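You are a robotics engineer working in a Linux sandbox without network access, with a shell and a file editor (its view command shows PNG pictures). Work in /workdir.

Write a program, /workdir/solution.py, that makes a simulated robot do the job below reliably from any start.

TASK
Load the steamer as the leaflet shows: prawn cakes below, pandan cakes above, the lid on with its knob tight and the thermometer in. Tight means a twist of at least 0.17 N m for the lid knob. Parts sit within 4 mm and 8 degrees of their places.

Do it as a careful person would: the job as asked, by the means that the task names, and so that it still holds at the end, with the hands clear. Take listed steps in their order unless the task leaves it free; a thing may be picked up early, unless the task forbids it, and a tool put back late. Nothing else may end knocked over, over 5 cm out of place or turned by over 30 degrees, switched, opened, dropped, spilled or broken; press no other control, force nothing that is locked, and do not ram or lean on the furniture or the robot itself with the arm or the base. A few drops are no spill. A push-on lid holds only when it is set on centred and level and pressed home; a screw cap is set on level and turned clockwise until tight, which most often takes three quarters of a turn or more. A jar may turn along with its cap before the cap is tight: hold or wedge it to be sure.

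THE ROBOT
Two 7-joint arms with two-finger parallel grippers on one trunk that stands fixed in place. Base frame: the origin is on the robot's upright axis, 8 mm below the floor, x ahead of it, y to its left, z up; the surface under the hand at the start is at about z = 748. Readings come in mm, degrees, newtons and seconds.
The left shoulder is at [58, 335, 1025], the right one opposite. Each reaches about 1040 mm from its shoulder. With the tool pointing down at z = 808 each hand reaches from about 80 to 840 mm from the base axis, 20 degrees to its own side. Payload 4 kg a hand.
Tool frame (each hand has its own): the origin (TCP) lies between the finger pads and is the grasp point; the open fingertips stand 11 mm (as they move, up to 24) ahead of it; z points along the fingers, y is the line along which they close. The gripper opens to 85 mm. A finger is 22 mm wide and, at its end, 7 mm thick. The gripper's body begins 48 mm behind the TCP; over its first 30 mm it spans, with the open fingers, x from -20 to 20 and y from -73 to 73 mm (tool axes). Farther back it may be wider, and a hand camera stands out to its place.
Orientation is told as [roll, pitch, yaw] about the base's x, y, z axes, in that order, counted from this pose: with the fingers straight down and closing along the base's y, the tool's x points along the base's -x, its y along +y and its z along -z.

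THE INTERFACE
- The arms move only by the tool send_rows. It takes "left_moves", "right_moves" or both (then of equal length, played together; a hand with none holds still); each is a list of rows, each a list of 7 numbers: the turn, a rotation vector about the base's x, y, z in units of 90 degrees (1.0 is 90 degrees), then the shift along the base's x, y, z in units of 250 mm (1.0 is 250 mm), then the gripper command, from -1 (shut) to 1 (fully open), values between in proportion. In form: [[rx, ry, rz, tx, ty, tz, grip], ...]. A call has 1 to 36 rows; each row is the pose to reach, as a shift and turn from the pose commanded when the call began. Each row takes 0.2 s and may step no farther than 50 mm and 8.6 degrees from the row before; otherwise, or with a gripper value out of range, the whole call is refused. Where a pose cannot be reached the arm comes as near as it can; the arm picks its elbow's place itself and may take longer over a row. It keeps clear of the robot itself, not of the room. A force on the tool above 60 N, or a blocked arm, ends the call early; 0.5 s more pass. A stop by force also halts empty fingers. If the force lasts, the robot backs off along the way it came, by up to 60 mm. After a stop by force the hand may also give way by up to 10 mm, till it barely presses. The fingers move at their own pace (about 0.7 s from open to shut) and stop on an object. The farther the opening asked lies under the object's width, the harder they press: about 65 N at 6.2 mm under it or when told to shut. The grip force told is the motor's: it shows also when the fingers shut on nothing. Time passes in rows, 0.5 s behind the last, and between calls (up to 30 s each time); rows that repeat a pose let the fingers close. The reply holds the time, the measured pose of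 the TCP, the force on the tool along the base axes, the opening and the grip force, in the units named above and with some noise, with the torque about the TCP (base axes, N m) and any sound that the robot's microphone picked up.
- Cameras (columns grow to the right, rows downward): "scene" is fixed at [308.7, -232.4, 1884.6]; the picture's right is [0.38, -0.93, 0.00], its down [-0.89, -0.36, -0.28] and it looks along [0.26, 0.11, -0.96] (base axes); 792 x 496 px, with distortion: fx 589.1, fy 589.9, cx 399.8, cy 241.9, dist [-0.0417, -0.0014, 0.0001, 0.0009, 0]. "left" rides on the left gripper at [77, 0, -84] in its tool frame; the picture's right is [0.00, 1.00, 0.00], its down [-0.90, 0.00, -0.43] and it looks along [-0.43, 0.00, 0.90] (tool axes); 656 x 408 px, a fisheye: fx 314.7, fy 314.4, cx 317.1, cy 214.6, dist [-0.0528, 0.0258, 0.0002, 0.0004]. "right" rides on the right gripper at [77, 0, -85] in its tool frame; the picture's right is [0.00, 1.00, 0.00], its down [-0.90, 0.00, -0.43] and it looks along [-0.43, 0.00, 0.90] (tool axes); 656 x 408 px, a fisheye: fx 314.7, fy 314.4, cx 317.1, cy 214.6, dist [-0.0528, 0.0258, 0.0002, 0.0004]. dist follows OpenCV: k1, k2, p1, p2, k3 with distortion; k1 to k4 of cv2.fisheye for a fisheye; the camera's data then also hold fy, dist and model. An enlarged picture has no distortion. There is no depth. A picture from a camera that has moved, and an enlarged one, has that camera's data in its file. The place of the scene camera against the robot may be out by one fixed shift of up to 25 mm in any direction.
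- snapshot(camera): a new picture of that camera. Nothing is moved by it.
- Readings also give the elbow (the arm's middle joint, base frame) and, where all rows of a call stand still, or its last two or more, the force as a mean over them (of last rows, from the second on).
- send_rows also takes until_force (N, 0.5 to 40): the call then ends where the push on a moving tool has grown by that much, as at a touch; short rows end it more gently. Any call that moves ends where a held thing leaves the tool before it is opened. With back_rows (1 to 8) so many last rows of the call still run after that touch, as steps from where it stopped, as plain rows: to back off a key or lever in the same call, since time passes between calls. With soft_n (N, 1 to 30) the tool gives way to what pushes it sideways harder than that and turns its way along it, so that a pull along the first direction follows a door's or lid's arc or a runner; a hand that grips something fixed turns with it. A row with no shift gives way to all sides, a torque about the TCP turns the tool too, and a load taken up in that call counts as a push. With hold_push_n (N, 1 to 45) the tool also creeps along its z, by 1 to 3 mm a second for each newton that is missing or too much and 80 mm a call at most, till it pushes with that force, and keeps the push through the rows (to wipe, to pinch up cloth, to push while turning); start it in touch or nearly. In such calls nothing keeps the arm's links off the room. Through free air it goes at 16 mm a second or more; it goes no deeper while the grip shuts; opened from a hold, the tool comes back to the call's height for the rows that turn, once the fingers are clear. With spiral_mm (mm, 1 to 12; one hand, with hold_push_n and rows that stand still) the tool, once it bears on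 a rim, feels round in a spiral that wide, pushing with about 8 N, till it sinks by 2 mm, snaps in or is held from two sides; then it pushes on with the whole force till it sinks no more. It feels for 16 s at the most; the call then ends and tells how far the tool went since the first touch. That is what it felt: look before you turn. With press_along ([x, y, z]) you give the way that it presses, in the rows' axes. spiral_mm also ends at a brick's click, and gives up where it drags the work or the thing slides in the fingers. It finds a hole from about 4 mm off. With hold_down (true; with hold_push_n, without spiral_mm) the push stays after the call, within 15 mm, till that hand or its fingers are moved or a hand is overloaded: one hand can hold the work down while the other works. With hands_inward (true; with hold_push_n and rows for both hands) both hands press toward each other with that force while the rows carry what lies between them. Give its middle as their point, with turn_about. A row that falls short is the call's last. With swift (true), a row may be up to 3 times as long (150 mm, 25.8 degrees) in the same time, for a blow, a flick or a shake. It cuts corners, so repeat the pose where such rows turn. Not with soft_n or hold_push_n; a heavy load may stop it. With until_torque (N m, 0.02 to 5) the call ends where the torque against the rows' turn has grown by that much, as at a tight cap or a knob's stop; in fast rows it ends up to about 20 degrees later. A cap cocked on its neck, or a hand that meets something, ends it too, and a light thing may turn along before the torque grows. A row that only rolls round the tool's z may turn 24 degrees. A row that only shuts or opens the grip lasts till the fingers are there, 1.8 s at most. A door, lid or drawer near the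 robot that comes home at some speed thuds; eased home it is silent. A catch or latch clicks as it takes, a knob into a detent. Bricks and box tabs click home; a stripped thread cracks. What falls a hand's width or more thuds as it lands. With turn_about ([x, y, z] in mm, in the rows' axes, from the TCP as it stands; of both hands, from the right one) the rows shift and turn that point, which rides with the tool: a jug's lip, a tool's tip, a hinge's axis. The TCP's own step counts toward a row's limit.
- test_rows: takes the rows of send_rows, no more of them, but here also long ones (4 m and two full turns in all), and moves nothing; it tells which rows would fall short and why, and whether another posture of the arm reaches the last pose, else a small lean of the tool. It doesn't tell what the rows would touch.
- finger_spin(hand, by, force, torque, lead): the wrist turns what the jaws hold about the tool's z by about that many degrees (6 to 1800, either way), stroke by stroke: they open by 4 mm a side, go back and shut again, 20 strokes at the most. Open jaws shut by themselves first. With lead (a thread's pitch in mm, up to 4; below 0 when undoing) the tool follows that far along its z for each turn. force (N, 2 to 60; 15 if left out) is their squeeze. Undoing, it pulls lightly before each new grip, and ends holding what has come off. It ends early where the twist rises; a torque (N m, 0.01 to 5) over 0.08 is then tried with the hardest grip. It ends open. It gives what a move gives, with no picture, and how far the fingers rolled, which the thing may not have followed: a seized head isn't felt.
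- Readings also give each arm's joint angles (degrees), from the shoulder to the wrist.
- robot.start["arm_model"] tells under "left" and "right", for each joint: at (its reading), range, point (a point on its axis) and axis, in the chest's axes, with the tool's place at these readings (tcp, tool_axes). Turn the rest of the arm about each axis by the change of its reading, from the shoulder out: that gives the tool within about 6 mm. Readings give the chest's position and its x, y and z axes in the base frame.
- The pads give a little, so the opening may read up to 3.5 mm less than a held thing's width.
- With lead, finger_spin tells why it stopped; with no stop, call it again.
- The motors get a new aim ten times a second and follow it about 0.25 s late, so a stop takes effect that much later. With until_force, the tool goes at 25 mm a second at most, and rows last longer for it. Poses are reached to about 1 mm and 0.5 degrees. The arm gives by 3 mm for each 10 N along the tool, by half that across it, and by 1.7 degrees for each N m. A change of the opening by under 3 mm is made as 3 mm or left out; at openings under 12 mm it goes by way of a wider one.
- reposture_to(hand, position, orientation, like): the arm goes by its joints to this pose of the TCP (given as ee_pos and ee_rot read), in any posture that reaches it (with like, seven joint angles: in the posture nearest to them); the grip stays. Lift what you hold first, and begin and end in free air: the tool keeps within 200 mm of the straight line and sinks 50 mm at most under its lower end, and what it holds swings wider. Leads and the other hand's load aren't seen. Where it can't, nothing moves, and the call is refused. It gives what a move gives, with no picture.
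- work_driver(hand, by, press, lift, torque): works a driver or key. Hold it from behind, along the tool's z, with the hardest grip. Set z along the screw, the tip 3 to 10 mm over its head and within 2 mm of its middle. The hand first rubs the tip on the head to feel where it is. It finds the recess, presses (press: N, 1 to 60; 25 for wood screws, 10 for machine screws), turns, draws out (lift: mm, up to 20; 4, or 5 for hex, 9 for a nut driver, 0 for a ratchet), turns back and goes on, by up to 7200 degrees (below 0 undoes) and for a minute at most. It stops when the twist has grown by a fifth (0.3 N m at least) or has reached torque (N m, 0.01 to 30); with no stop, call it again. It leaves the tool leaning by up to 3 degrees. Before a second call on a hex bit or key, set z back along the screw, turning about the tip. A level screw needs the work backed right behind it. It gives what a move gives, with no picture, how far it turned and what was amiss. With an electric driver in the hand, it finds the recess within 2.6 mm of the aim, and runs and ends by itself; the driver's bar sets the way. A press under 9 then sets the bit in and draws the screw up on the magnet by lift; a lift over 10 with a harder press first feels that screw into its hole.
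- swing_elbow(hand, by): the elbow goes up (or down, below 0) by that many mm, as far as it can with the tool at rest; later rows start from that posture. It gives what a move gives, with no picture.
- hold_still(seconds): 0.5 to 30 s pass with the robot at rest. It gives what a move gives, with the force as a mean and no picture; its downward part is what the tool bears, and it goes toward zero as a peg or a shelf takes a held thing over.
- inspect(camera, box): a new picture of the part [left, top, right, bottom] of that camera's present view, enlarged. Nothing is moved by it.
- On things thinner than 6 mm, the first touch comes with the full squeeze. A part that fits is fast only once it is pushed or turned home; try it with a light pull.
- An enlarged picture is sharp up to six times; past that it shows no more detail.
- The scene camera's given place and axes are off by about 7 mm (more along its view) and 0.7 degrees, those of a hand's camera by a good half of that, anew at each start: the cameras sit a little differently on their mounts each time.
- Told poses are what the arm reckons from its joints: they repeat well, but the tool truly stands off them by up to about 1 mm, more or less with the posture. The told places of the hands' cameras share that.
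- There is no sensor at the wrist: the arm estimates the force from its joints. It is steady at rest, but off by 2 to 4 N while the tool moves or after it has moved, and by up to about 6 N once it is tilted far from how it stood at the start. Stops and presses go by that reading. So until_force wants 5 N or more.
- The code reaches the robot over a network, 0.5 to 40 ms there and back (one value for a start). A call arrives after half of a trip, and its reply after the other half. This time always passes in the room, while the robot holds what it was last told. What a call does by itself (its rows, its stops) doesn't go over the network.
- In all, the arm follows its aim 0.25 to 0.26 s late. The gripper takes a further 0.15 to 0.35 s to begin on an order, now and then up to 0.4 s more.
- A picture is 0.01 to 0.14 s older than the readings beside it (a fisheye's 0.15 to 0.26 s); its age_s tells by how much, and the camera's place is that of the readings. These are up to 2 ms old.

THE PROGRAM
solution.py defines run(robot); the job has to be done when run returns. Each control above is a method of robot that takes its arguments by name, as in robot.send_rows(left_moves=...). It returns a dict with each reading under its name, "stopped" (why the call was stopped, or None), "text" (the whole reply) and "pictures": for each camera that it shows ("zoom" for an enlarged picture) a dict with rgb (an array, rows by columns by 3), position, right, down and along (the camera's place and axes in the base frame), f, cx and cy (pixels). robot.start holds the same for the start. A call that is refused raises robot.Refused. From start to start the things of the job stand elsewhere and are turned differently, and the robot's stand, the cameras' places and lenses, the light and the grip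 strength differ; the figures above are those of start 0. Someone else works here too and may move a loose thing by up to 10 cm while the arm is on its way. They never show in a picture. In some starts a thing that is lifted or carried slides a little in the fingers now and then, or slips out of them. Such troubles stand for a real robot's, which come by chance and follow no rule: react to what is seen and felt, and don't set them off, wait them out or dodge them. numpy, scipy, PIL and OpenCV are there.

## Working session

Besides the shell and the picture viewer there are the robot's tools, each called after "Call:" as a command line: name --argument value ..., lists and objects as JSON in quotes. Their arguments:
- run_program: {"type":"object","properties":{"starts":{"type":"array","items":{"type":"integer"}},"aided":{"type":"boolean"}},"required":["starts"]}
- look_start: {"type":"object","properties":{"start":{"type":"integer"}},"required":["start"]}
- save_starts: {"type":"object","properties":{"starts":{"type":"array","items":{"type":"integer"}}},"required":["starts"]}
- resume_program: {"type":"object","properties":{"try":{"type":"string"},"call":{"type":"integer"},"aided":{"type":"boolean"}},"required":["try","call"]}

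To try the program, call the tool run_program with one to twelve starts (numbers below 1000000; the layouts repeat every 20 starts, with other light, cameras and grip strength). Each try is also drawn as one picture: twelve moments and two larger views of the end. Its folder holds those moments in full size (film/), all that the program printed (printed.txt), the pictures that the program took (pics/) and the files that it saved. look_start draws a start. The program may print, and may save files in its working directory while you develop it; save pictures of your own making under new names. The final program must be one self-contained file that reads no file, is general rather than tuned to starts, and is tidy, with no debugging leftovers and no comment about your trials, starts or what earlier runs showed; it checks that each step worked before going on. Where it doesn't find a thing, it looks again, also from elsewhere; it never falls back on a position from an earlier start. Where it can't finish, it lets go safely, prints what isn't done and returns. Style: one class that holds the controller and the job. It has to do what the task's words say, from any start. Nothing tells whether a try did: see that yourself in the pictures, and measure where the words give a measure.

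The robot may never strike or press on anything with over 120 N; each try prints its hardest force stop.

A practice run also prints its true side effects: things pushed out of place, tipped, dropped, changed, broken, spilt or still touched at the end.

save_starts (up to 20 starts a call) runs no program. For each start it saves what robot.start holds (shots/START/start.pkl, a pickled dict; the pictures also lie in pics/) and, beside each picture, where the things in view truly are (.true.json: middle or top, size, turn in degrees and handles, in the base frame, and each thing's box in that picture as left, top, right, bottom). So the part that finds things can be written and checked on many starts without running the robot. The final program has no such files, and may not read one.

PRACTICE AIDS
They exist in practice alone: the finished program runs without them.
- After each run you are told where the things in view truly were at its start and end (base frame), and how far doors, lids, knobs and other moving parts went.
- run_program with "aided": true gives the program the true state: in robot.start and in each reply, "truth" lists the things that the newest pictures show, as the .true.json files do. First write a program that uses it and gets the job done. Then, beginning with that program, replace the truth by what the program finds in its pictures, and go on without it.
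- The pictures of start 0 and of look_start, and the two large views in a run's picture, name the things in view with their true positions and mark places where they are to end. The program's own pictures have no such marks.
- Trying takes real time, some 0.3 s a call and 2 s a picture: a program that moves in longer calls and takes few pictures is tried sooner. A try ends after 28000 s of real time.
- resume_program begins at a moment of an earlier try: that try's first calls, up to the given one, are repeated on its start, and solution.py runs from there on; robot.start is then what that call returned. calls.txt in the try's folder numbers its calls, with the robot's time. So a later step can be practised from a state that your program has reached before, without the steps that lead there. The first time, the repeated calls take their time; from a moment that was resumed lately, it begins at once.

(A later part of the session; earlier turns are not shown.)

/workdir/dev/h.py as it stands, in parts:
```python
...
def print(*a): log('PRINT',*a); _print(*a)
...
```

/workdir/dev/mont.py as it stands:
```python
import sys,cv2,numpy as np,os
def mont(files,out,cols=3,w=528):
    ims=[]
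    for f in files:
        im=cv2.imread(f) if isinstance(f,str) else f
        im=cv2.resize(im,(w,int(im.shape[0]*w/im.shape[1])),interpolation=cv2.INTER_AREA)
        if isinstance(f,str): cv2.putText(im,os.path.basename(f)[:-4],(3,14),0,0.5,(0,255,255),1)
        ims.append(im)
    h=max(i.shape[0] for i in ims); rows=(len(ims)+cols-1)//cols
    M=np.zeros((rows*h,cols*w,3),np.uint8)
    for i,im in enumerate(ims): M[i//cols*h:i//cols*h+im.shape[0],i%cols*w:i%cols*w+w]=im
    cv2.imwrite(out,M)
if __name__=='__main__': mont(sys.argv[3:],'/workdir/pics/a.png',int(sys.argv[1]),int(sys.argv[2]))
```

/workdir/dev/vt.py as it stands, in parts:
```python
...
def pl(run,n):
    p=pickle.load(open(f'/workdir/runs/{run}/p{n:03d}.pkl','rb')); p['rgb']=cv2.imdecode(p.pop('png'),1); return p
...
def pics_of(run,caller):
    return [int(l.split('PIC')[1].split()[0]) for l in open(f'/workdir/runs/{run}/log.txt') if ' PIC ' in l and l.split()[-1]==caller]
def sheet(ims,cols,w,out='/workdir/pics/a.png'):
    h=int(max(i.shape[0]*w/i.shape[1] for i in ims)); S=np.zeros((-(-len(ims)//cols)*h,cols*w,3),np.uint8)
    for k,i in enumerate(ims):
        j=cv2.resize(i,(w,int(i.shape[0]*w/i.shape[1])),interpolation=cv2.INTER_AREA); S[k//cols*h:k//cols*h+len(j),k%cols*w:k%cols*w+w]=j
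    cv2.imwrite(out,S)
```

```bash
cd /workdir; sed -n 351,700p dev/p3.py
```

```text
                                         for at, turns in ((part.at, headings), (place + Z * 24, headings + by)))
            plans.append((cost + more + (lean / 8) ** 2, pick, put))
        _, pick, put = min(plans, key=lambda plan: plan[0])
        axes = put[1] @ pick[1].T @ turn(Z * bearing(part.axes[:, 0]))
        self.grasp(hand, name, *pick)
        if hand == "right" and shape.radius > 50 and not self.on_steamer(part.at):
            self.vacated.append(part.at)
        self.travel(hand, *self.holding(hand, place + Z * 26, axes))
        self.regard(hand)
        if shape is KNOB:
            place = self.steady_top(self.picture(hand)).at + Z * KNOB_SEAT
        self.seat(hand, place, axes, NESTING)
        self.release(hand)

    def steady_top(self, pic):
        """The steamer's uppermost part as this picture, taken from just above it, shows it."""
        top = self.parts[self.top]
        seen = fit(pic, top.shape, [(top.at, top.axes)], 10, SLIDE)
        if seen.score < 0.25:
            raise RuntimeError("the steamer is not where it was")
        return seen

    # ------------------------------------------------------------ the job: each step returns True once it is seen done

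    def view_tier(self, hand, name):
        """Looks at a tier from several sides, which tells how the camera sits on the hand."""
        self.unwind(hand)
        tier, views = self.examine(hand, name, TIER), []
        middle = tier.at + Z * 12
        for heading, lean, distance in ((0, 25, 330), (75, 35, 230), (75, 5, 210), (-75, 0, 210)):
            self.look_down(hand, middle, distance, [SIDE[hand] * heading], [lean])
            pic = self.picture(hand, middle, 95)
            views.append((pic, fit(pic, TIER, [(tier.at + Z * z, tier.axes) for z in range(-10, 11, 2)], 20, FREE, tries=3)))
        self.tier_views[hand] = views
        return min(seen.score for _, seen in views) > 0.4 and mount_errors([views])[2] < 0.7

    def survey(self):
        errors, self.table, _ = mount_errors(list(self.tier_views.values()))
        self.mount = dict(zip(self.tier_views, errors))
        self.parts = {name: part._replace(at=flat(part.at) + Z * self.table) for name, part in self.parts.items()}
        pot = self.examine("right", "pot", POT)
        pics = [pic for hand in ("right", "left") for pic in self.sweep(hand, 1)]
        self.parts.update({f"leaflet {k}": leaflet for k, leaflet in enumerate(leaflets_in(pics, pot.at))})
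        for note, pic in product((self.note_cakes, self.note_clutter), pics):
            note(pic)
        return True

    def stack(self, hand, name, shape):
        """Sets a tier or the lid on the steamer, centred over the pot and turned like it."""
        if name not in self.parts or not self.on_steamer(self.parts[name].at):
            base = self.examine(hand, self.top, self.parts[self.top].shape if self.top in self.parts else POT)
            self.yaw += wrap(bearing(base.axes[:, 0]) - self.yaw, base.shape.period)
        base, part = self.parts[self.top], self.examine(hand, name, shape)
        place = base.at - self.offset / max(1, norm(self.offset) / 0.7) + Z * (base.shape.height - NESTING)
        by = wrap(self.yaw - bearing(part.axes[:, 0]), shape.period)
        if norm(part.at - place) > 2.8 or angle(part.axes[:, 2], Z) > 1.5 or abs(by) > 2.5:
            return self.carry(hand, name, place, by)
        self.top, self.offset = name, self.offset + flat(part.at - base.at)
        return True

    def loose_cakes(self, flavour):
        return [name for name in self.parts if name.startswith(flavour)]

    def fill(self, flavour):
        """Sets one more cake in the top tier."""
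        tier = self.parts[self.top]
        loaded = [part.at for name, part in self.parts.items() if name.startswith("loaded")]
        holes = [hole for hole in (HOLES + Z * CUP_SEAT) @ tier.axes.T if all(norm(tier.at + hole - at) > 20 for at in loaded)]
        if not holes:
            return True
        for hand in SIDE:
            pics = self.sweep(hand, 3)
            while len(self.loose_cakes(flavour)) < len(holes) and (pic := next(pics, None)):
                self.note_cakes(pic)
        if not self.loose_cakes(flavour):
            raise RuntimeError(f"no more {flavour} cakes are to be seen")
        hand, name, hole, pick, put = self.plan_cake(self.loose_cakes(flavour), holes)
        try:
            self.load_cake(hand, name, hole, pick, put)
        except RuntimeError:
            self.let_go(hand)
            self.find_cake(hand, name)
            raise

    def plan_cake(self, names, holes):
        """Shares the holes out so that every cake can be brought to its own, and picks the easiest one."""
        middle, styles = self.parts[self.top].at, list(product(SIDE, (0, 12, 22, -15)))
        picks = {(name, hand, lean): self.easiest(hand, [grip_pose(CUP, self.parts[name].at, a, lean) for a in range(0, 360, 12)],
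                                                  CUP.grip.wide, excess(SIDE[hand] * (middle - self.parts[name].at)[1], 100, 10))
                 for name in names for hand, lean in styles}
        puts = [{(hand, lean): self.easiest(hand, [grip_pose(CUP, middle + hole + Z * 54, bearing(hole) + a, lean) for a in (0, 180)],
                                            CUP.grip.loose, (lean / 8) ** 2) for hand, lean in styles} for hole in holes]
        costs = np.array([[[picks[(name, *style)][1] + put[style][1] for style in styles] for put in puts] for name in names])
        plans = []
        for cake, hole in zip(*linear_sum_assignment(costs.min(2))):
            name, (hand, lean) = names[cake], styles[costs[cake, hole].argmin()]
            pick, cost = picks[name, hand, lean]
            urgency = 1000 * self.on_steamer(self.parts[name].at) + 20 * self.on_steamer(self.aim[hand][:3]) - cost
            plans.append((urgency, hand, name, holes[hole], pick, puts[hole][hand, lean][0]))
        return max(plans, key=lambda plan: plan[0])[1:]

    def load_cake(self, hand, name, hole, pick, put):
        self.grasp(hand, name, *pick)
        self.travel(hand, *put)
        self.regard(hand)
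        place, axes = self.steady_top(self.picture(hand)).at + hole, self.in_hand(hand).axes
        self.seat(hand, place, turn(swing(axes[:, 2], Z)) @ axes, 10)
        self.release(hand)
        pic = self.picture(hand, place + Z * 20, 70)
        place = self.steady_top(pic).at + hole
        cup = cup_near(pic, place, 9)
        if cup.score < 0.4 or norm(flat(cup.at - place)) > 4 or angle(cup.axes[:, 2], Z) > 5:
            raise RuntimeError(f"the {name} does not sit in its hole")
        self.parts[f"loaded {name}"] = self.parts.pop(name)._replace(at=place)

    def find_cake(self, hand, name):
        """Looks for a cake that has gone astray."""
        last = self.parts.pop(name).at
        tier = self.examine(hand, self.top, TIER)
        pic = self.picture(hand, tier.at + Z * 30, 110)
        for middle in circles(pic, 23.3, tier.at[2] + CUP_SEAT + 28, 0.4)[:8]:
            cup = refine([pic], CUP, middle - Z * 26, UPRIGHT, SHIFT_TILT)
            if cup.score > 0.5 and flavour_of(pic, cup) and all(norm(cup.at - part.at) > 25 for part in self.parts.values() if part.shape is CUP):
                self.parts[name] = cup
                return
        self.note_cakes(next(self.sweep(hand, 1, [last])))

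    def set_knob(self):
        lid = self.examine("right", "lid", LID)
        seat = lid.at + Z * KNOB_SEAT
        knob = fit(self.picture("right", seat + Z * 20, 50), KNOB, [(seat, UPRIGHT)], 8, SLIDE)
        if knob.score > 0.55 and norm(knob.at - seat) < 4:
            return True
        self.lid_place = lid.at
        self.examine("right", "knob", KNOB)
        self.note_clutter(self.picture("right"))
        self.carry("right", "knob", seat, 0)

    def tighten(self):
        """The left hand screws the knob down; the right one has the grommet between its fingers and holds the lid by it."""
        lid = self.examine("right", "lid", KNOBBED_LID)
        seat, ahead = lid.at + Z * KNOB_SEAT, bearing(lid.at - SHOULDER["left"])
        lean, half = (25, 50) if overreach("left", *grip_pose(KNOB, seat + Z * 20, 0)).any() else (0, 100)
        self.park("right")
        self.travel("left", *grip_pose(KNOB, seat + Z * 20, ahead - half, lean), KNOB.grip.loose)
        seat += np.mean([self.knob_offset(seat, heading, lean) for heading in (ahead - half, ahead + half)], 0)
        at, axes = fork_pose(lid.at, bearing(lid.axes[:, 0]))
        self.travel("right", at + Z * 22, axes, 24)
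        if self.move("right", at, shift=4, until_force=8) or self.round_knob(seat, ahead + half, lean, until_force=10):
            raise RuntimeError("the fingers met something on the lid")
        self.set_opening("right", 18)
        for _ in range(1200 // half):
            self.set_opening("left", KNOB.grip.firm)
            if self.read("left", "opening") < KNOB.radius:
                raise RuntimeError("the fingers did not close on the knob")
            tight = self.stroke(lid, seat, ahead - half, lean)
            self.set_opening("left", 44)
            if tight:
                break
            self.round_knob(seat, ahead + half, lean)
        self.set_opening("right", 30)
        for hand in SIDE:
            self.move(hand, by=Z * 36, shift=12)
        return tight

    def sunk(self):
        return Z * THREAD_PITCH * min(self.screwed / 360, THREAD_TURNS)

    def round_knob(self, seat, heading, lean, **limits):
        """Takes the left hand round the knob's axis to that heading."""
        start = self.aim["left"][6]
        headings = np.linspace(start, heading, 2 + int(abs(heading - start) / 23))
        stops = [coordinates(*grip_pose(KNOB, seat - self.sunk(), a, lean), a) for a in headings]
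        stopped = self.play("left", stops, twist=8.4 if lean else 23.5, **limits)
        self.screwed += (start - self.aim["left"][6]) * (self.opening["left"] == KNOB.grip.firm)
        return stopped

    def knob_offset(self, seat, heading, lean):
        self.round_knob(seat + Z * 20, heading, lean)
        knob = fit(self.picture("left", seat + Z * 20, 40), KNOB, [(seat - self.sunk(), UPRIGHT)], 6, SLIDE)
        if knob.score < 0.4:
            raise RuntimeError("the knob is not where it was")
        return flat(knob.at - seat)

    def stroke(self, lid, seat, end, lean):
        """Turns the gripped knob: briskly while the thread runs free, then by feel. Returns whether it is tight."""
        brisk = min(360 * THREAD_TURNS - 45 - self.screwed, self.aim["left"][6] - end)
        if brisk > 1:
            self.round_knob(seat - Z * (1 if self.screwed else 4), self.aim["left"][6] - brisk, lean, until_torque=0.7)
        if self.aim["left"][6] < end + 10:
            return False
        self.move("right", *fork_pose(lid.at, self.yaw + 3.5), shift=1, twist=1)
        bias = np.zeros(3)

        def give():
            """How far the grommet has pushed the right hand aside; each mm takes about 0.1 N m at the knob."""
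            return (self.pose("right")[0] - self.aim["right"][:3]) @ toward(self.yaw - 90)

        def turn_by(step):
            """The left arm gives way as well; it is aimed against that, so that the lid stays centred."""
            bias[:] += 0.7 * flat(grip_pose(KNOB, seat, self.aim["left"][6], lean)[0] - self.pose("left")[0])
            self.round_knob(seat + np.clip(bias, -4, 4), self.aim["left"][6] - step, lean)

        while give() < 2.7:
            if self.aim["left"][6] < end:
                return False
            turn_by(min(4, 3.9 - give()))
        for opening in (22, 26, 30):
            self.set_opening("right", opening)
            turn_by(0)
        return True

    def straighten_lid(self):
        """Eases the lid back by its knob if it has followed the tightening; lifted, it puts no twist on the thread."""
        lid = self.examine("right", "lid", KNOBBED_LID)
        by, shift = wrap(self.yaw - bearing(lid.axes[:, 0])), flat(self.lid_place - lid.at)
        if abs(by) < 4 and (norm(shift) < 1.2 or norm(self.offset - shift) < 2.4):
            return True
        knob = lid.at + Z * KNOB_SEAT - self.sunk()
        poses = [grip_pose(KNOB, knob + Z * 24, a, lean) for a in range(-60, 91, 15) for lean in (0, 12)]
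        self.travel("right", *self.easiest("right", poses, KNOB.grip.loose)[0], KNOB.grip.loose)
        self.move("right", by=Z * -24, until_force=10)
        self.close_on("right", "knob", Found(KNOB, knob, UPRIGHT, 1))
        self.move("right", by=Z * 3, shift=1.5)
        self.move("right", *self.holding("right", knob + shift + Z * 3, turn(Z * by)), shift=1, twist=2)
        self.move("right", by=Z * -3, shift=1.5)
        self.release("right")

    def gauge_place(self):
        return self.parts["lid"].at + self.parts["lid"].axes @ GROMMET + Z * 6

    def gauge_grip(self, gauge, slant):
        """The easiest grip across the dial of a lying thermometer, its stem at that slant to the fingers, and its cost."""
        poses, body = [], hand_points(GAUGE.grip.loose)
        for roll in range(0, 360, 6):
            axes = gauge.axes @ turn(Z * roll) @ turn(Y * -slant)
            at, up = gauge.at - 14 * axes[:, 2], Z - axes[2, 1] * axes[:, 1]
            if angle(axes[:, 2], -Z) < 51 and abs(axes[2, 1]) < 0.45:
                lowest = (at + body[body[:, 3] == 0, :3] @ axes.T)[:, 2].min()
                poses.append((at + up / up[2] * max(0, self.table + 3 - lowest), axes))
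        penalties = [(angle(axes[:, 2], -Z) / 12) ** 2 + (axes[2, 1] / 0.07) ** 2 for _, axes in poses]
        return self.easiest("right", poses, GAUGE.grip.wide, penalties) if poses else (None, np.inf)

    def insertion(self, offset, turned):
        """The tool pose that holds the thermometer just over the grommet, and its cost."""
        above, headings = self.gauge_place() + Z * (GAUGE.height + 8), range(0, 360, 12)
        return self.easiest("right", [(above - tool(a) @ turned.T @ offset, tool(a) @ turned.T) for a in headings],
                            GAUGE.grip.loose, [excess(abs(wrap(a - self.yaw, 180)), 40, 3) for a in headings])

    def resting(self, slant):
        """How to stand the thermometer on its edge where another part has left room: the tool's axes, the dial's place, the cost."""
        plans = []
        for spot, heading, droop in product(self.vacated, range(0, 360, 20), (0, 8)):
            gauge = Found(GAUGE, spot + Z * GAUGE.radius, turn(Z * heading) @ turn(Y * (90 - droop)), 1)
            put, cost = self.gauge_grip(gauge, slant)
            plans.append((put and put[1], gauge.at, cost + droop + (self.gauge_grip(gauge, -75)[1] if put else 0)))
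        return min(plans, key=lambda plan: plan[2])

    def gauge_in(self):
        place = self.gauge_place()
        self.look_down("right", place, 170, leans=(-5, 50))
        seen = fit(self.picture("right", place, 40), GAUGE, [(place + Z * z, tool(0)) for z in range(0, 21, 2)], 3, SHIFT, tries=3)
        return seen.score > 0.4 and norm(seen.at - place) < 5

    def insert_gauge(self):
        """Takes the thermometer and puts it in; if it lies the wrong way for that, first stands it on its edge."""
        if "thermometer" in self.parts and self.on_steamer(self.parts["thermometer"].at) and self.gauge_in():
            return True
        gauge, plans = self.examine("right", "thermometer", GAUGE), []
        self.note_clutter(self.picture("right"))
        for slant in range(-145, 146, 10):
            pick, cost = self.gauge_grip(gauge, slant)
            if pick and -90 < slant < -60:
                plans.append((cost + self.insertion(14 * Z, turn(Y * slant))[1] + ((slant + 75) / 8) ** 2, pick, slant, None))
            elif pick:
                *rest, more = self.resting(slant)
                plans.append((cost + more + 40, pick, slant, rest))
        _, pick, slant, rest = min(plans, key=lambda plan: plan[0])
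        self.parts["thermometer"] = gauge._replace(axes=pick[1] @ turn(Y * slant))
        self.grasp("right", "thermometer", *pick)
        if rest:
            return self.set_down("right", rest[1], rest[0] @ self.held["right"][2])
        self.examine("right", "lid", KNOBBED_LID)
        self.travel("right", *self.insertion(*self.held["right"][1:])[0])
        self.regard("right")
        axes = self.in_hand("right").axes
        self.seat("right", self.gauge_place(), turn(swing(axes[:, 2], -Z)) @ axes, 30)
        self.release("right")

    def let_go(self, hand):
        """Frees the hand: what it carries is put back, anything else is let go of where it is."""
        for _ in range(3):
            try:
                if hand in self.held:
                    return self.put_back(hand)
                self.set_opening(hand, min(self.read(hand, "opening") + 8, 85))
                return self.move(hand, by=Z * 30, shift=15)
            except (RuntimeError, self.robot.Refused) as setback:
                print(f"Setback: {setback}")

    def persist(self, step, tries):
        for _ in range(tries):
            try:
                if step():
                    return True
            except (RuntimeError, self.robot.Refused) as setback:
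                print(f"Setback: {setback}")
                for hand in sorted(SIDE, key=lambda h: h in self.held):
                    self.let_go(hand)
        return False

    def job(self):
        return [("measuring the left camera", partial(self.view_tier, "left", "lower tier"), 4),
                ("measuring the right camera", partial(self.view_tier, "right", "upper tier"), 4),
                ("surveying the table", self.survey, 3),
                ("the lower tier", partial(self.stack, "left", "lower tier", TIER), 7),
                ("the prawn cakes", partial(self.fill, "prawn"), 14),
                ("the upper tier", partial(self.stack, "right", "upper tier", TIER), 7),
                ("the pandan cakes", partial(self.fill, "pandan"), 14),
                ("the lid", partial(self.stack, "right", "lid", LID), 7),
                ("the knob", self.set_knob, 6),
                ("tightening the knob", self.tighten, 3),
                ("straightening the lid", self.straighten_lid, 4),
                ("the thermometer", self.insert_gauge, 6)]

    def run(self):
        job = self.job()
        while job and self.persist(*job[0][1:]):
            job.pop(0)
        for hand in SIDE:
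            self.park(hand)
        print("Not done: " + ", ".join(label for label, _, _ in job) if job else "The steamer is loaded.")


def run(robot):
    SteamerLoader(robot).run()
```

```bash
cd /workdir; cat dev/st.sh dev/lg.sh; cat dev/vt.py; cat dev/sub.py; dev/st.sh 024_start0 11 "" 230 | head -70
```

```text
#!/bin/bash
# st.sh run step [pattern] [width]
awk "/STEP $2 /{f=1} /STEP $(($2+1)) /{f=0} f" runs/$1/log.txt | grep -E "${3:-.}" | sed -E 's/^ *[0-9]+ +[0-9]+ //; s/ +/ /g; s/\[ /[/g; s/ \]/]/g; s/steamer //; s/thermometer/th/; s/stopped in row ([0-9]+) \((left|right) hand\): the force on the tool changed.*/TOUCH/; s/\. / /g; s/\.\]/]/g' | cut -c1-${4:-170}
#!/bin/bash
# lg.sh run pattern [width]
grep -E "$2" runs/$1/log.txt | sed -E 's/^ *[0-9]+ +[0-9]+ //; s/ +/ /g; s/\[ /[/g; s/ \]/]/g; s/steamer //; s/stopped in row ([0-9]+) \((left|right) hand\): the force on the tool changed.*/TOUCH/' | cut -c1-${3:-170}
import sys,pickle,glob,time,os
sys.path.insert(0,'/workdir/dev')
from sol import *
from mont import mont
np.set_printoptions(precision=2,suppress=True,linewidth=220)
def load(f,x=None):
    p=pickle.load(open(f+'.pkl','rb'))
    if isinstance(p['hand'],str):
        h=p['hand']; p['name']=h; p['hand']=(*p['poses'][h],p.get('opening',{h:85})[h])
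    return p if x is None else corrected(p,x[p['name']])
def corrected(pic,x):
    A=np.stack([pic['right'],pic['down'],pic['along']],1); B=A@turn(x[3:6])
    return {**pic,'position':pic['position']+A@x[:3],'right':B[:,0],'down':B[:,1],'along':B[:,2]}
def draw(pic,items,k=1):
    im=cv2.resize(pic['rgb'][...,::-1],None,fx=k,fy=k,interpolation=cv2.INTER_CUBIC)
    for shape,f in items:
        for u in outline(pic,shape,f[0],f[1])[1]:
            u=(u+.5+.5j)*k-.5-.5j; cv2.circle(im,(int(u.real*16),int(u.imag*16)),20,(255,0,255),-1,cv2.LINE_AA,4)
    return im
def truth(run): return pickle.load(open(run+'/truth.pkl','rb'))
def get(T,n,p): return sorted([t for t in T if t['name']==n],key=lambda t:norm(np.array(t['centre'][:2])-p[:2]))[0]
def foot(t): return np.array([*t['centre'][:2],t['foot_top_z'][0]])
import json
def shot(s,h):
    st=pickle.load(open(f'/workdir/shots/{s}/start.pkl','rb')); p=dict(st['pictures'][h])
    p['hand']=(np.array(st[h+'_ee_pos']),Rotation.from_euler('xyz',st[h+'_ee_rot'],degrees=True).as_matrix()@np.diag([-1.,1,-1]),85)
    T={}
    for c in('scene','left','right'):
        for t in json.load(open(f'/workdir/shots/{s}/pics/000_{c}.true.json'))['things']: T[(t['name'],tuple(t['centre']))]=t
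    return p,list(T.values())
SHOTS=list(range(20))+list(range(200,260))
def pl(run,n):
    p=pickle.load(open(f'/workdir/runs/{run}/p{n:03d}.pkl','rb')); p['rgb']=cv2.imdecode(p.pop('png'),1); return p
def drawf(pic,fs,k=1): return draw(pic,[(f.shape,(f.at,f.axes)) for f in fs],k)
def pics_of(run,caller):
    return [int(l.split('PIC')[1].split()[0]) for l in open(f'/workdir/runs/{run}/log.txt') if ' PIC ' in l and l.split()[-1]==caller]
def sheet(ims,cols,w,out='/workdir/pics/a.png'):
    h=int(max(i.shape[0]*w/i.shape[1] for i in ims)); S=np.zeros((-(-len(ims)//cols)*h,cols*w,3),np.uint8)
    for k,i in enumerate(ims):
        j=cv2.resize(i,(w,int(i.shape[0]*w/i.shape[1])),interpolation=cv2.INTER_AREA); S[k//cols*h:k//cols*h+len(j),k%cols*w:k%cols*w+w]=j
    cv2.imwrite(out,S)
def sub(f,a,b,n=1):
    f='/workdir/dev/'+f+'.py'; s=open(f).read(); assert s.count(a)==n,(f,a,s.count(a)); open(f,'w').write(s.replace(a,b))
def between(f,a,z,b):
    """replace from start of a up to (not including) z"""
    f='/workdir/dev/'+f+'.py'; s=open(f).read(); assert s.count(a)==1,(f,a,s.count(a)); i=s.index(a); j=s.index(z,i+len(a)); open(f,'w').write(s[:i]+b+s[j:])
#415 STEP 11 insert_gauge
#416 r play<travel [615.7 -222.5 1030] h-36 l25 e [0.8 -0.5 -0.5] 0.3 F [0.6 2.1 1.7] M-0.08 o 85.1 0.2 j [33 26 16 81 15 59 -61] 
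#417 PIC 68 right sweep
#417 locate examine th [788.9 -479.8 766.5] yaw 113.1 tilt 62.0 score 0.64 ERR [3.1 -12 -9.5] yaw 0.0 ttilt 180
#417 locate examine th [568 -720.4 766.5] yaw -26.7 tilt 62.0 score 0.44 ERR [-234.8 -234.4 -9.5] yaw 0.0 ttilt 180
#417 locate examine th [477.5 -722.4 766.5] yaw 59.7 tilt 62.0 score 0.46 ERR [-320.2 -253.9 -9.5] yaw 0.0 ttilt 180
#417 locate examine th [686.5 -463.2 766.5] yaw -93.8 tilt 62.0 score 0.38 ERR [-103.6 30 -9.5] yaw 0.0 ttilt 180
#417 locate examine th [682.1 -175.2 765.4] yaw -6.2 tilt 90.0 score 0.44 ERR [-94 303.2 -3.6] yaw 0.0 ttilt 180
#417 locate examine th [682.1 -175.2 765.4] yaw -6.2 tilt 90.0 score 0.44 ERR [-94 303.2 -3.6] yaw 0.0 ttilt 180
#417 locate examine th [621.9 -295.7 765.4] yaw 90.6 tilt 90.0 score 0.34 ERR [-169.3 199.3 -3.6] yaw 0.0 ttilt 180
#417 locate examine th [620.6 -147.7 765.4] yaw 28.0 tilt 90.0 score 0.43 ERR [-157.2 339.3 -3.6] yaw 0.0 ttilt 180
#417 locate examine th [518.2 -205.6 765.4] yaw -128.2 tilt 90.0 score 0.38 ERR [-282 262.6 -3.6] yaw 0.0 ttilt 180
#417 locate examine th [708.8 -300.8 765.4] yaw -105.0 tilt 90.0 score 0.37 ERR [-86.1 164.7 -3.6] yaw 0.0 ttilt 180
#418 r play<travel [757.9 -473.8 888.7] h-11 l25 e [0.7 -0.3 0.2] 0.1 F [0 0.1 0.8] M0.07 o 85.1 0.1 j [-13 46 -2 71 3 37 -1] 
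#419 PIC 69 right look_closely
#419 locate look_closely th [791 -480.2 755.2] yaw 0.0 tilt 180.0 score 0.93 ERR [-0 -0.2 1.2] yaw 0.0 ttilt 180
#420 r play<travel [765.8 -404 851.7] h-71 l50 e [0.8 -0 0.2] 0.4 F [0.4 1.2 2.5] M-0.21 o 85.1 0.0 j [32 70 48 58 7 55 -88] 
#421 PIC 70 right look_closely
#421 fit look_closely th [790.8 -479.3 755.2] yaw 0.8 tilt 180.0 score 0.81 ERR [-0.2 0.7 1.2] yaw 0.0 ttilt 180
#422 PIC 71 right insert_gauge
#423 r play<travel [756.3 -506.5 808.9] h36 l45 e [0.8 -0.5 -0.1] 0.3 F [0.6 1 0.3] M-0.38 o 46.4 0.1 j [-54 73 -56 70 17 33 62] 
#424 PIC 72 right grasp
#424 fit grasp th [790.2 -481.3 755.2] yaw -144.0 tilt 180.0 score 0.89 ERR [-0.8 -1.3 1.2] yaw 0.0 ttilt 180
#425 r play<move [766.7 -497.9 796] h36 l45 e [0.9 0.6 -0.3] 0.3 F [0.8 0.6 1.5] M-0.09 o 46.4 0.0 j [-52 75 -55 68 17 32 61] 
#426 r play<move [783.1 -486.1 775] h36 l45 e [0.1 -0.1 -0.1] 0.4 F [0.2 0.4 1.6] M-0.05 o 46.4 0.2 j [-49 77 -54 66 17 31 61] 
#427 r play<move [783.1 -486.1 775.2] h36 l45 e [0.1 -0.1 0.1] 0.3 F [0.2 0.5 1.5] M-0.07 o 33.7 41.8 j [-49 77 -54 66 17 31 61] 
#428 r play<move [783.7 -485.8 799.1] h36 l45 e [0.7 0.2 0] 0.3 F [-0.6 1.1 -1] M-0.28 o 33.7 41.8 j [-49 75 -54 66 17 33 60] 
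#430 r play<travel [635.3 -349.5 806.2] h-180 l45 e [0.9 0.3 0.2] 0.3 F [0.7 -0.3 1] M0.02 o 33.7 41.7 j [-45 71 -68 123 -43 -58 -100] 
#431 r play<move [635.2 -350.1 783.5] h-180 l45 e [0.8 -0.3 -0.5] 0.3 F [0.5 0.3 2.1] M-0.11 o 33.7 41.9 j [-44 74 -66 123 -40 -59 -101] 
#432 r play<move [635.5 -350.3 774.5] h-180 l45 e [1.1 -0.5 0.5] 0.3 F [0.3 0.1 1.4] M-0.13 o 33.7 42.0 j [-44 75 -65 122 -38 -60 -102] 
#433 r play<move [635.4 -350.3 774.5] h-180 l45 e [1 -0.5 0.5] 0.3 F [0.2 0.2 1.4] M-0.12 o 42.0 0.1 j [-44 75 -65 122 -38 -60 -102] 
#434 r play<move [635.2 -349.9 810.6] h-180 l45 e [0.8 -0.1 0.6] 0.3 F [0.5 0.7 1.4] M-0.17 o 42.0 0.0 j [-45 69 -67 123 -44 -57 -100] 
#436 r play<travel [623.8 -349.6 888.5] h-1 l25 e [0.6 -0 -0] 0.4 F [0.7 -0.4 1.4] M-0.13 o 85.1 0.0 j [-38 45 -59 104 -110 -42 123] 
#437 PIC 73 right look_closely
#437 locate look_closely th [657 -348.8 765.4] yaw 176.8 tilt 90.0 score 0.57 ERR [0.1 -0.9 1.4] yaw 0.0 ttilt 90
#438 r play<travel [619.1 -278.7 861.8] h-61 l50 e [0.7 -0.6 0.1] 0.3 F [0.8 0.6 1.7] M-0.29 o 85.1 0.1 j [12 53 -30 91 -102 -80 40] 
#439 PIC 74 right look_closely
#439 fit look_closely th [656.3 -346.4 765.4] yaw 179.8 tilt 90.0 score 0.76 ERR [-0.7 0.7 1.4] yaw 0.0 ttilt 90
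#440 PIC 75 right insert_gauge
#441 r play<travel [673.9 -349.7 824.7] h-3 l15 e [0.8 -0.1 -0.6] 0.2 F [-0.4 0.3 1.2] M-0.04 o 46.4 0.0 j [-14 74 -57 34 -131 -100 163] 
#442 PIC 76 right grasp
#442 fit grasp th [657.3 -347.9 765.4] yaw 178.4 tilt 90.0 score 0.79 ERR [0.3 -0.6 1.4] yaw 0.0 ttilt 90
#443 r play<move [668.3 -349.3 807.3] h-3 l15 e [-0.1 0.1 -0.6] 0.2 F [0.7 -0.1 0.3] M-0.03 o 46.4 0.1 j [-15 75 -57 38 -130 -97 161] 
#444 r play<move [661.7 -349.3 779] h-3 l15 e [1 -0.3 0.1] 0.2 F [0.7 0.5 0.1] M0.07 o 46.4 0.0 j [-16 76 -57 42 -130 -94 159] 
#445 r play<move [661.7 -349.3 779.1] h-3 l15 e [1 -0.3 0.2] 0.2 F [0.7 0.5 0.2] M0.06 o 32.8 41.1 j [-16 76 -57 42 -130 -94 159] 
#446 r play<move [661.4 -348.7 803.1] h-3 l15 e [0.7 0.3 0.2] 0.2 F [0.1 1.1 0.6] M-0.16 o 32.8 40.6 j [-16 74 -57 41 -130 -96 159] 
#447 r play<travel [611.6 -37.1 1070.9] h28 l25 e [0.7 -0 0.4] 0.1 F [1 0 1.1] M-0.10 o 32.8 40.9 j [-7 43 -74 72 -125 -71 147] 
#448 PIC 77 right look_closely
#448 locate look_closely lid [638.9 -22.2 893.7] yaw -89.2 tilt 0.0 score 0.77 ERR [-0 -0.2 1.7] yaw 3.8 ttilt 0
#449 r play<travel [623.6 -57.9 1042.1] h58 l35 e [-20.6 33.2 59.2] 68.3 F [0.8 0.1 -0.1] M-0.08 o 32.8 40.8 j [-8 85 -139 68 -88 -104 175] ['right hand out of reach, approached as far as the arm can: row 10 (row 10: joint 7 at it
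#450 r play<travel [623.5 -57.8 1042.3] h58 l35 e [-20.7 33.3 59.4] 68.3 F [0.7 0.1 -0.1] M-0.09 o 32.8 40.2 j [-8 85 -139 68 -88 -104 175] ['right hand out of reach, approached as far as the arm can: row 1 (row 1: joint 7 at its 
#451 PIC 78 right regard
#451 fit in_fingers th [624.4 -50.5 1029.4] yaw 73.2 tilt 43.5 score 0.78 ERR [-0.5 -1.2 0.5] yaw 0.0 ttilt 44
#451 fit in_fingers th [624.4 -50.5 1029.4] yaw 73.2 tilt 43.5 score 0.78 ERR [-0.5 -1.2 0.5] yaw 0.0 ttilt 44
#452 r play<move [625.2 -63.9 1028.3] h60 l42 e [-8.8 27 54.9] 34.3 F [0.5 0.3 0.3] M-0.07 o 32.8 40.8 j [-12 92 -141 79 -86 -98 175] ['right hand out of reach, approached as far as the arm can: row 2 (row 2: joint 7 at its end (1
#454 r play<move [627.4 -77.6 984.4] h58 l42 e [-6.6 13.3 47] 1.3 F [0 0.4 -0.1] M0.00 o 32.8 40.2 j [-17 95 -136 83 -87 -93 175] ['right hand out of reach, approached as far as the arm can: row 11 (row 11: joint 7 at its end (1 i
#455 r play<move [627.6 -77.9 989.3] h58 l42 e [0.2 -0.3 0.9] 0.1 F [1.3 0.8 0.1] M0.12 o 32.8 40.3 j [-16 95 -136 82 -87 -94 175] 
#456 r play<move [627.7 -78.1 988.5] h59 l43 e [-7.8 12.8 15.1] 33.2 F [-0.4 -0.2 -0.9] M-0.19 o 32.8 40.5 j [-16 96 -137 84 -86 -94 176] ['right hand out of reach, approached as far as the arm can: row 1 (row 1: joint 7 at its en
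#457 r play<move [629.7 -82.3 975] h58 l43 e [-5.8 8.6 37.6] 0.6 F [-0.1 -0.2 0.3] M-0.09 o 32.8 40.4 j [-18 97 -136 85 -86 -92 176] ['right hand out of reach, approached as far as the arm can: row 7 (row 7: joint 7 at its end (1 
#458 r play<move [629.7 -82.2 979.2] h58 l43 e [0 0.1 0.2] 0.1 F [0.6 1 -0.5] M-0.17 o 32.8 40.7 j [-18 97 -136 85 -86 -92 176] 
#459 r play<move [630.1 -83.4 978.4] h58 l45 e [-4.6 6.2 5] 32.0 F [-0.3 1.1 -0.2] M-0.13 o 32.8 40.3 j [-18 98 -136 86 -86 -91 175] ['right hand out of reach, approached as far as the arm can: row 1 (row 1: joint 7 at its end (1 
#460 r play<move [630.9 -86.4 961.4] h57 l44 e [-3.8 3.2 24] 0.8 F [-0.3 0.7 -0.4] M0.02 o 32.8 40.4 j [-20 99 -134 87 -86 -90 175] ['right hand out of reach, approached as far as the arm can: row 8 (row 8: joint 7 at its end (1 i
#461 r play<move [631 -86.2 965.9] h57 l44 e [0.1 0.2 0.5] 0.1 F [-0.2 0.7 0.5] M-0.05 o 32.8 40.6 j [-20 98 -134 86 -86 -90 175] 
#462 r play<move [630.9 -87.1 964.5] h58 l45 e [-2.3 2.5 -8.9] 31.4 F [0.5 0 -0.6] M0.04 o 32.8 41.1 j [-20 99 -135 87 -86 -89 176] ['right hand out of reach, approached as far as the arm can: row 1 (row 1: joint 7 at its end (1 i
#463 r play<move [632 -89 957.4] h57 l45 e [-1.2 0.6 20] 0.5 F [-1.2 1 0.5] M-0.21 o 32.8 40.6 j [-21 99 -133 88 -86 -88 175] TOUCH
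#464 r play<move [631.3 -87.8 961] h57 l45 e [-0.7 1.2 -0.4] 0.0 F [-0.4 0.4 -0.8] M-0.26 o 32.8 40.5 j [-21 99 -133 88 -86 -88 175] 
#465 r play<move [631.1 -88.2 961.9] h57 l47 e [-1.4 2.7 -11.5] 29.8 F [0.2 0 0.7] M0.06 o 32.8 40.4 j [-22 99 -132 89 -87 -85 175] ['right hand out of reach, approached as far as the arm can: row 1 (row 1: joint 7 at its end (1 i
#466 r play<move [630.6 -89.2 957.6] h57 l47 e [-1.9 1.7 20.2] 0.1 F [0.5 0.6 -0.4] M0.03 o 32.8 40.6 j [-23 99 -130 90 -88 -83 175] TOUCH
#467 r play<move [631.1 -87.4 960.8] h57 l47 e [0.5 1.8 -0.8] 0.0 F [-0.5 0.5 0] M-0.07 o 32.8 41.0 j [-23 98 -130 89 -88 -83 175] 
#468 r play<move [631.2 -88.4 961.4] h58 l49 e [-2 3.8 -12] 27.6 F [0.5 -0.5 0.8] M0.02 o 32.8 40.5 j [-23 100 -132 91 -86 -83 176] ['right hand out of reach, approached as far as the arm can: row 1 (row 1: joint 7 at its end (1 i
```

```bash
cd /workdir; for s in 5 9 13; do echo == $s; dev/st.sh 024_start$s 11 "travel|PRINT|TRACE" 170 | sed -E 's/ e \[.*\] M[-0-9.]+//' | head -20; done; echo; dev/st.sh 024_start12 11 "look_closely" 170 | head -12; tail -5 runs/024_start0/log.txt | cut -c1-400
```

```text
== 5
#294 r play<travel [609.1 -245.4 1016.8] h9 l25 o 85.0 0.0 j [22 19 18 95 -11 42 10] 
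#296 r play<travel [775.9 -612.8 875.1] h-21 l25 o 85.0 0.2 j [-12 56 24 56 -27 47 15] 
#298 r play<travel [774.3 -567.8 848.6] h-51 l50 o 85.0 0.0 j [22 65 54 81 -32 14 -29] 
#300 r play<travel [491.8 -251.7 875.4] h75 l25 o 85.0 0.0 j [-26 31 -27 111 -19 37 92] 
#302 r play<travel [520.4 -211.7 872.9] h15 l5 o 85.0 0.1 j [19 36 8 90 -5 60 5] 
#305 r play<travel [493.2 -221.6 813.6] h-25 l5 o 45.8 0.1 j [22 38 15 101 -17 47 -23] 
#311 r play<travel [548.1 28.9 1056.7] h37 l25 o 32.9 22.2 j [38 24 2 80 -1 52 1] 
#313 r play<travel [583.4 -21.6 965.9] h108 l85 o 32.9 22.3 j [-17 73 -43 65 -42 78 120] 
#319 r play<travel [523.4 -10.1 962.9] h2 l50 o 85.0 0.0 j [98 41 68 116 -17 8 -32] 
#321 r play<travel [519.5 -362.6 976.2] h0 l0 o 85.0 0.0 j [25 28 45 90 -21 71 23] 
#321 PRINT The is loaded.
== 9
#414 r play<travel [609.1 -244.2 1021] h9 l25 o 85.1 0.1 j [16 19 11 94 -8 43 7] 
#416 r play<travel [776.3 -688.6 871.2] h-26 l35 o 85.1 0.0 j [-20 55 14 62 -23 30 15] 
#418 r play<travel [652.1 -720.3 878.8] h-33 l25 o 85.1 0.0 j [-24 47 18 73 -23 38 16] 
#420 r play<travel [835.2 -369.2 880] h-3 l25 o 85.1 0.0 j [2 56 14 53 -16 48 8] 
#422 r play<travel [800.5 -328.4 852.1] h-33 l50 o 85.1 0.1 j [40 63 51 84 -21 12 -37] 
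#424 r play<travel [690.2 -511 1021] h-16 l25 o 85.1 0.1 j [-4 32 21 74 -17 51 12] 
#426 r play<travel [836.7 -368.6 878.7] h-3 l25 o 85.1 0.0 j [3 56 17 53 -20 48 10] 
#428 r play<travel [797.3 -327.9 852.1] h-33 l50 o 85.1 0.1 j [40 62 52 85 -24 12 -35] 
#431 r play<travel [841.8 -355.4 818.3] h65 l24 o 46.0 0.0 j [8 65 11 43 7 53 57] 
#437 r play<travel [574.2 -79.7 1061] h26 l25 o 33.1 37.2 j [34 19 12 86 -7 51 6] 
#439 r play<travel [610.3 -142.6 969.4] h96 l85 o 33.1 36.9 j [-24 66 -26 72 -56 84 130] 
#445 r play<travel [572.9 -164.9 966.7] h51 l50 o 85.1 0.1 j [-18 25 -20 117 -80 30 123] 
#447 r play<travel [519 -476 980.2] h0 l0 o 85.1 0.0 j [0 28 27 85 -13 71 29] 
#447 PRINT The is loaded.
== 13
#314 r play<travel [609.8 -245.2 1025.8] h9 l25 o 85.1 0.0 j [25 19 22 94 -12 43 11] 
#316 r play<travel [740.3 -626.8 883.9] h-23 l25 o 85.1 0.1 j [-12 52 26 65 -31 44 19] 
#318 r play<travel [817 -371 883.6] h-3 l25 o 85.1 0.0 j [7 54 23 59 -27 46 16] 
#320 r play<travel [803.8 -442.3 858] h57 l50 o 85.1 0.1 j [-32 71 -18 41 -36 67 98] 
#323 r play<travel [823.4 -377.1 819.1] h3 l23 o 46.2 0.0 j [3 60 20 58 -28 44 24] 
#329 r play<travel [508.2 23.5 1065.8] h7 l25 o 32.9 31.3 j [73 24 40 82 -3 57 -30] 
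#331 r play<travel [542.3 -41.6 974.9] h108 l85 o 32.9 31.0 j [-6 61 -10 78 -68 93 138] 
#337 r play<travel [540.4 -84.4 971.3] h93 l50 o 85.1 0.1 j [4 36 4 93 -58 69 124] 
#339 r play<travel [520.1 -384.1 984.4] h0 l0 o 85.1 0.0 j [22 28 44 89 -19 71 25] 
#339 PRINT The is loaded.

#295 PIC 55 right look_closely
#295 locate look_closely th [756.3 -760.6 753] yaw 80.0 tilt 90.0 score 0.43 ERR [-40.1 -259.9 1] yaw 0.0 ttilt 90
#297 PIC 56 right look_closely
#297 locate look_closely th [668.7 -512.1 753] yaw 177.0 tilt 90.0 score 0.54 ERR [-145.2 -25.3 1] yaw 0.0 ttilt 90
#299 PIC 57 right look_closely
#299 fit look_closely th [670.2 -514.8 753] yaw 178.0 tilt 90.0 score 0.23 ERR [-143.8 -28.2 1] yaw 0.0 ttilt 90
#301 PIC 58 right look_closely
#301 locate look_closely th [809.7 -496.8 753] yaw 136.3 tilt 90.0 score 0.80 ERR [-0.1 -0.5 1] yaw 0.0 ttilt 90
#303 PIC 59 right look_closely
#303 fit look_closely th [809.7 -496.7 753] yaw 136.5 tilt 90.0 score 0.80 ERR [-0.2 -0.3 1] yaw 0.0 ttilt 90
#317 PIC 62 right look_closely
#317 locate look_closely th [486.7 -477.7 753] yaw 119.9 tilt 90.0 score 0.80 ERR [0.2 0.3 1] yaw 0.0 ttilt 90
           ~~~~~~~~~~~~^^
Refused: it found no way there; nothing moved
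```

```bash
cd /workdir; dev/st.sh 024_start12 11 "travel|PRINT|TRACE|lid|PIC" 170 | sed -E 's/ e \[.*\] M[-0-9.]+//' | sed -n 14,42p; echo; dev/st.sh 024_start14 11 "travel|PRINT|TRACE|look_closely" 170 | sed -E 's/ e \[.*\] M[-0-9.]+//' | grep -v PIC | head -40
```

```text
#305 r play<travel [793.5 -490.2 812.5] h-45 l16 o 46.4 0.0 j [0 64 32 49 -31 57 -19] 
#306 PIC 61 right grasp
#311 r play<travel [485.2 -473.6 797.9] h-60 l15 o 33.3 20.0 j [15 39 38 117 -33 22 -16] 
#316 r play<travel [463.4 -498.5 875.9] h42 l25 o 85.1 0.0 j [-52 29 -16 112 -27 38 100] 
#317 PIC 62 right look_closely
#318 r play<travel [517.6 -487.6 874.4] h-18 l5 o 85.1 0.2 j [-9 37 17 88 -11 61 10] 
#319 PIC 63 right look_closely
#320 PIC 64 right insert_gauge
#321 r play<travel [488.8 -494.8 812.2] h-59 l16 o 46.4 0.0 j [-18 44 19 93 -29 60 -8] 
#322 PIC 65 right grasp
#327 r play<travel [568.2 -78.5 1058.4] h58 l25 o 33.6 20.2 j [9 22 -13 82 -12 56 43] 
#328 PIC 66 right look_closely
#328 locate look_closely lid [584.6 -51.9 881.1] yaw -56.2 tilt 0.3 score 0.00 ERR [-0.5 0.2 1.1] yaw 39.8 ttilt 0
#328 PRINT Setback: the lid is not to be seen on the steamer
#328 TRACE ['persist', 'insert_gauge', 'examine'] the lid is not to be seen on the steamer
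#330 TRACE ['persist', 'insert_gauge', 'examine'] the lid is not to be seen on the steamer
#331 r play<travel [489 -481.2 796] h-23 l16 o 33.3 20.3 j [-15 47 14 88 -17 63 13] 
#336 l play<travel [519.5 358.2 976.2] h0 l0 o 51.8 0.1 j [5 24 13 90 -6 67 9] 
#337 r play<travel [462.8 -499.1 876.8] h42 l25 o 85.1 0.0 j [-54 29 -19 112 -25 38 98] 
#338 PIC 67 right look_closely
#339 r play<travel [517.3 -488.2 873.8] h-18 l5 o 85.1 0.0 j [-10 37 15 88 -10 61 9] 
#340 PIC 68 right look_closely
#341 PIC 69 right insert_gauge
#342 r play<travel [501 -484.6 812.7] h-24 l15 o 46.4 0.1 j [-12 47 15 84 -12 66 6] 
#343 PIC 70 right grasp
#348 r play<travel [567.9 -78.8 1058.3] h58 l25 o 32.6 19.9 j [8 23 -15 82 -11 57 42] 
#349 PIC 71 right look_closely
#349 locate look_closely lid [584.6 -52.2 881.7] yaw -131.1 tilt 0.5 score 0.00 ERR [-0.5 -0 1.7] yaw -35.1 ttilt 0
#349 PRINT Setback: the lid is not to be seen on the steamer

#320 r play<travel [609.8 -244.6 1011.7] h9 l25 o 85.1 0.0 j [36 21 38 96 -22 43 20] 
#322 r play<travel [651.9 -663.6 869.9] h-29 l25 o 85.1 0.0 j [-10 47 36 83 -46 38 34] 
#323 locate look_closely th [679.9 -689.7 746.8] yaw -175.3 tilt 90.0 score 0.57 ERR [162 -504.9 5.8] yaw 0.0 ttilt 62
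#324 r play<travel [680.4 -609.1 843.3] h-90 l50 o 85.1 0.0 j [25 83 83 67 -37 57 -63] 
#325 fit look_closely th [679.6 -689.4 746.8] yaw -175.1 tilt 90.0 score 0.45 ERR [161.7 -504.7 5.8] yaw 0.0 ttilt 62
#327 r play<travel [674.7 -689.5 809] h5 l5 o 46.4 0.0 j [-21 68 36 40 -38 75 50] 
#328 PRINT Setback: the th is not where it was
#328 TRACE ['persist', 'insert_gauge', 'grasp'] the th is not where it was
#330 TRACE ['persist', 'insert_gauge', 'grasp'] the th is not where it was
#333 r play<travel [652.3 -674.1 870.5] h-30 l25 o 85.1 0.0 j [-8 49 41 81 -50 41 36] 
#334 locate look_closely th [688.2 -722 746.8] yaw -8.1 tilt 90.0 score 0.52 ERR [200.1 -538.2 5.8] yaw 0.0 ttilt 62
#335 r play<travel [690.6 -641.4 842.9] h-92 l50 o 85.1 0.1 j [20 85 85 60 -39 60 -64] 
#336 fit look_closely th [690.1 -713.2 746.8] yaw -9.3 tilt 90.0 score 0.46 ERR [201.9 -529.6 5.8] yaw 0.0 ttilt 62
#337 r play<travel [653.9 -674 1012.2] h-30 l25 o 85.1 0.0 j [-5 43 53 68 -44 60 27] 
#339 r play<travel [616.3 -1048.1 912.9] h-52 l46 o 85.8 0.6 j [-41 68 45 39 -63 41 27] stopped in row 17 (right hand): the 
#339 PRINT Setback: stopped in row 17 (right hand): the force on the tool passed its limit at 60 N (the readings are from after the stop); the commanded pose is now the m
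#339 TRACE ['persist', 'insert_gauge', 'examine', 'look_closely', 'look_down', 'travel', 'play', 'play', 'play'] stopped in row 17 (right hand): the force on the tool pas
#341 TRACE ['persist', 'insert_gauge', 'examine', 'look_closely', 'look_down', 'travel', 'play', 'play', 'play'] stopped in row 17 (right hand): the force on the tool pas
#344 l play<travel [520.9 483.2 970.2] h0 l0 o 60.8 0.0 j [-13 28 8 85 -4 68 22] 
#345 r play<travel [611.9 -243.4 1010.6] h9 l25 o 85.1 0.0 j [43 24 49 96 -30 45 26] 
#346 r play<travel [609.3 -245.3 1011.2] h9 l25 o 85.1 0.0 j [42 24 48 96 -31 46 27] 
#348 r play<travel [787.9 -545.5 869.3] h-16 l25 o 85.1 0.1 j [1 58 42 61 -48 50 27] 
#349 locate look_closely th [841.8 -557.6 746.8] yaw -82.6 tilt 90.0 score 0.50 ERR [340.8 -386.4 5.8] yaw 0.0 ttilt 62
#350 r play<travel [785.7 -500 842.8] h-46 l50 o 85.1 0.0 j [30 69 63 83 -57 17 -9] 
#351 fit look_closely th [837 -551.7 746.8] yaw -82.2 tilt 90.0 score 0.16 ERR [336.1 -380.6 5.8] yaw 0.0 ttilt 62
#352 r play<travel [653.4 -678.2 869.7] h-30 l25 o 85.1 0.0 j [-10 49 39 80 -48 40 35] 
#353 locate look_closely th [677.4 -715.5 746.8] yaw 168.5 tilt 90.0 score 0.54 ERR [159.7 -526.5 5.8] yaw 0.0 ttilt 62
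#354 r play<travel [679.5 -634.6 843.1] h-92 l50 o 85.1 0.0 j [22 84 84 65 -39 57 -63] 
#355 fit look_closely th [677.3 -707.4 746.8] yaw 170.6 tilt 90.0 score 0.26 ERR [159.5 -519 5.8] yaw 0.0 ttilt 62
#356 r play<travel [463.4 -167.8 869.7] h-10 l25 o 85.1 0.1 j [75 31 57 126 -39 18 -1] 
#357 locate look_closely th [496.2 -174.7 747.9] yaw 124.1 tilt 62.0 score 0.74 ERR [0.6 0.4 -0.1] yaw 0.0 ttilt 62
#358 r play<travel [526.9 -163.4 868.5] h20 l5 o 85.1 0.0 j [43 43 41 87 -28 66 24] 
#359 fit look_closely th [495.6 -174.6 747.9] yaw 123.6 tilt 62.0 score 0.70 ERR [-0.1 0.3 -0.1] yaw 0.0 ttilt 62
#361 r play<travel [498.4 -189.5 807.1] h122 l14 o 46.4 0.2 j [10 38 4 103 -25 42 134] 
#367 r play<travel [549.2 81.1 1052] h40 l25 o 33.3 41.2 j [60 30 35 74 -24 56 17] 
#368 locate look_closely lid [573.9 101.1 874.8] yaw -83.4 tilt 0.3 score 0.74 ERR [-0 0.2 -0.2] yaw 0.6 ttilt 0
#369 r play<travel [586.5 33.4 962.9] h120 l75 o 33.3 40.8 j [6 71 -9 43 -60 100 117] 
#375 r play<travel [525.4 39.2 956.9] h6 l50 o 85.1 0.0 j [96 42 62 111 -12 8 -37] 
#377 r play<travel [519.6 -308.9 969.7] h-0 l0 o 85.1 0.1 j [28 27 39 91 -18 68 14] 
#377 PRINT The is loaded.
```

```bash
cd /workdir/dev; cat > u6.py <<'E'
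from vt import *
run='024_start14'
ns=[n for n in pics_of(run,'sweep')][-3:]
print(ns)
ims=[pl(run,n)['rgb'][...,::-1] for n in ns]+[pl(run,ns[0]+k)['rgb'][...,::-1] for k in (1,2)]
ims.append(cv2.imread('/workdir/shots/14/pics/000_scene.png'))
sheet(ims,3,620)
E
python3 u6.py
```

```text
[57, 64, 65]
```

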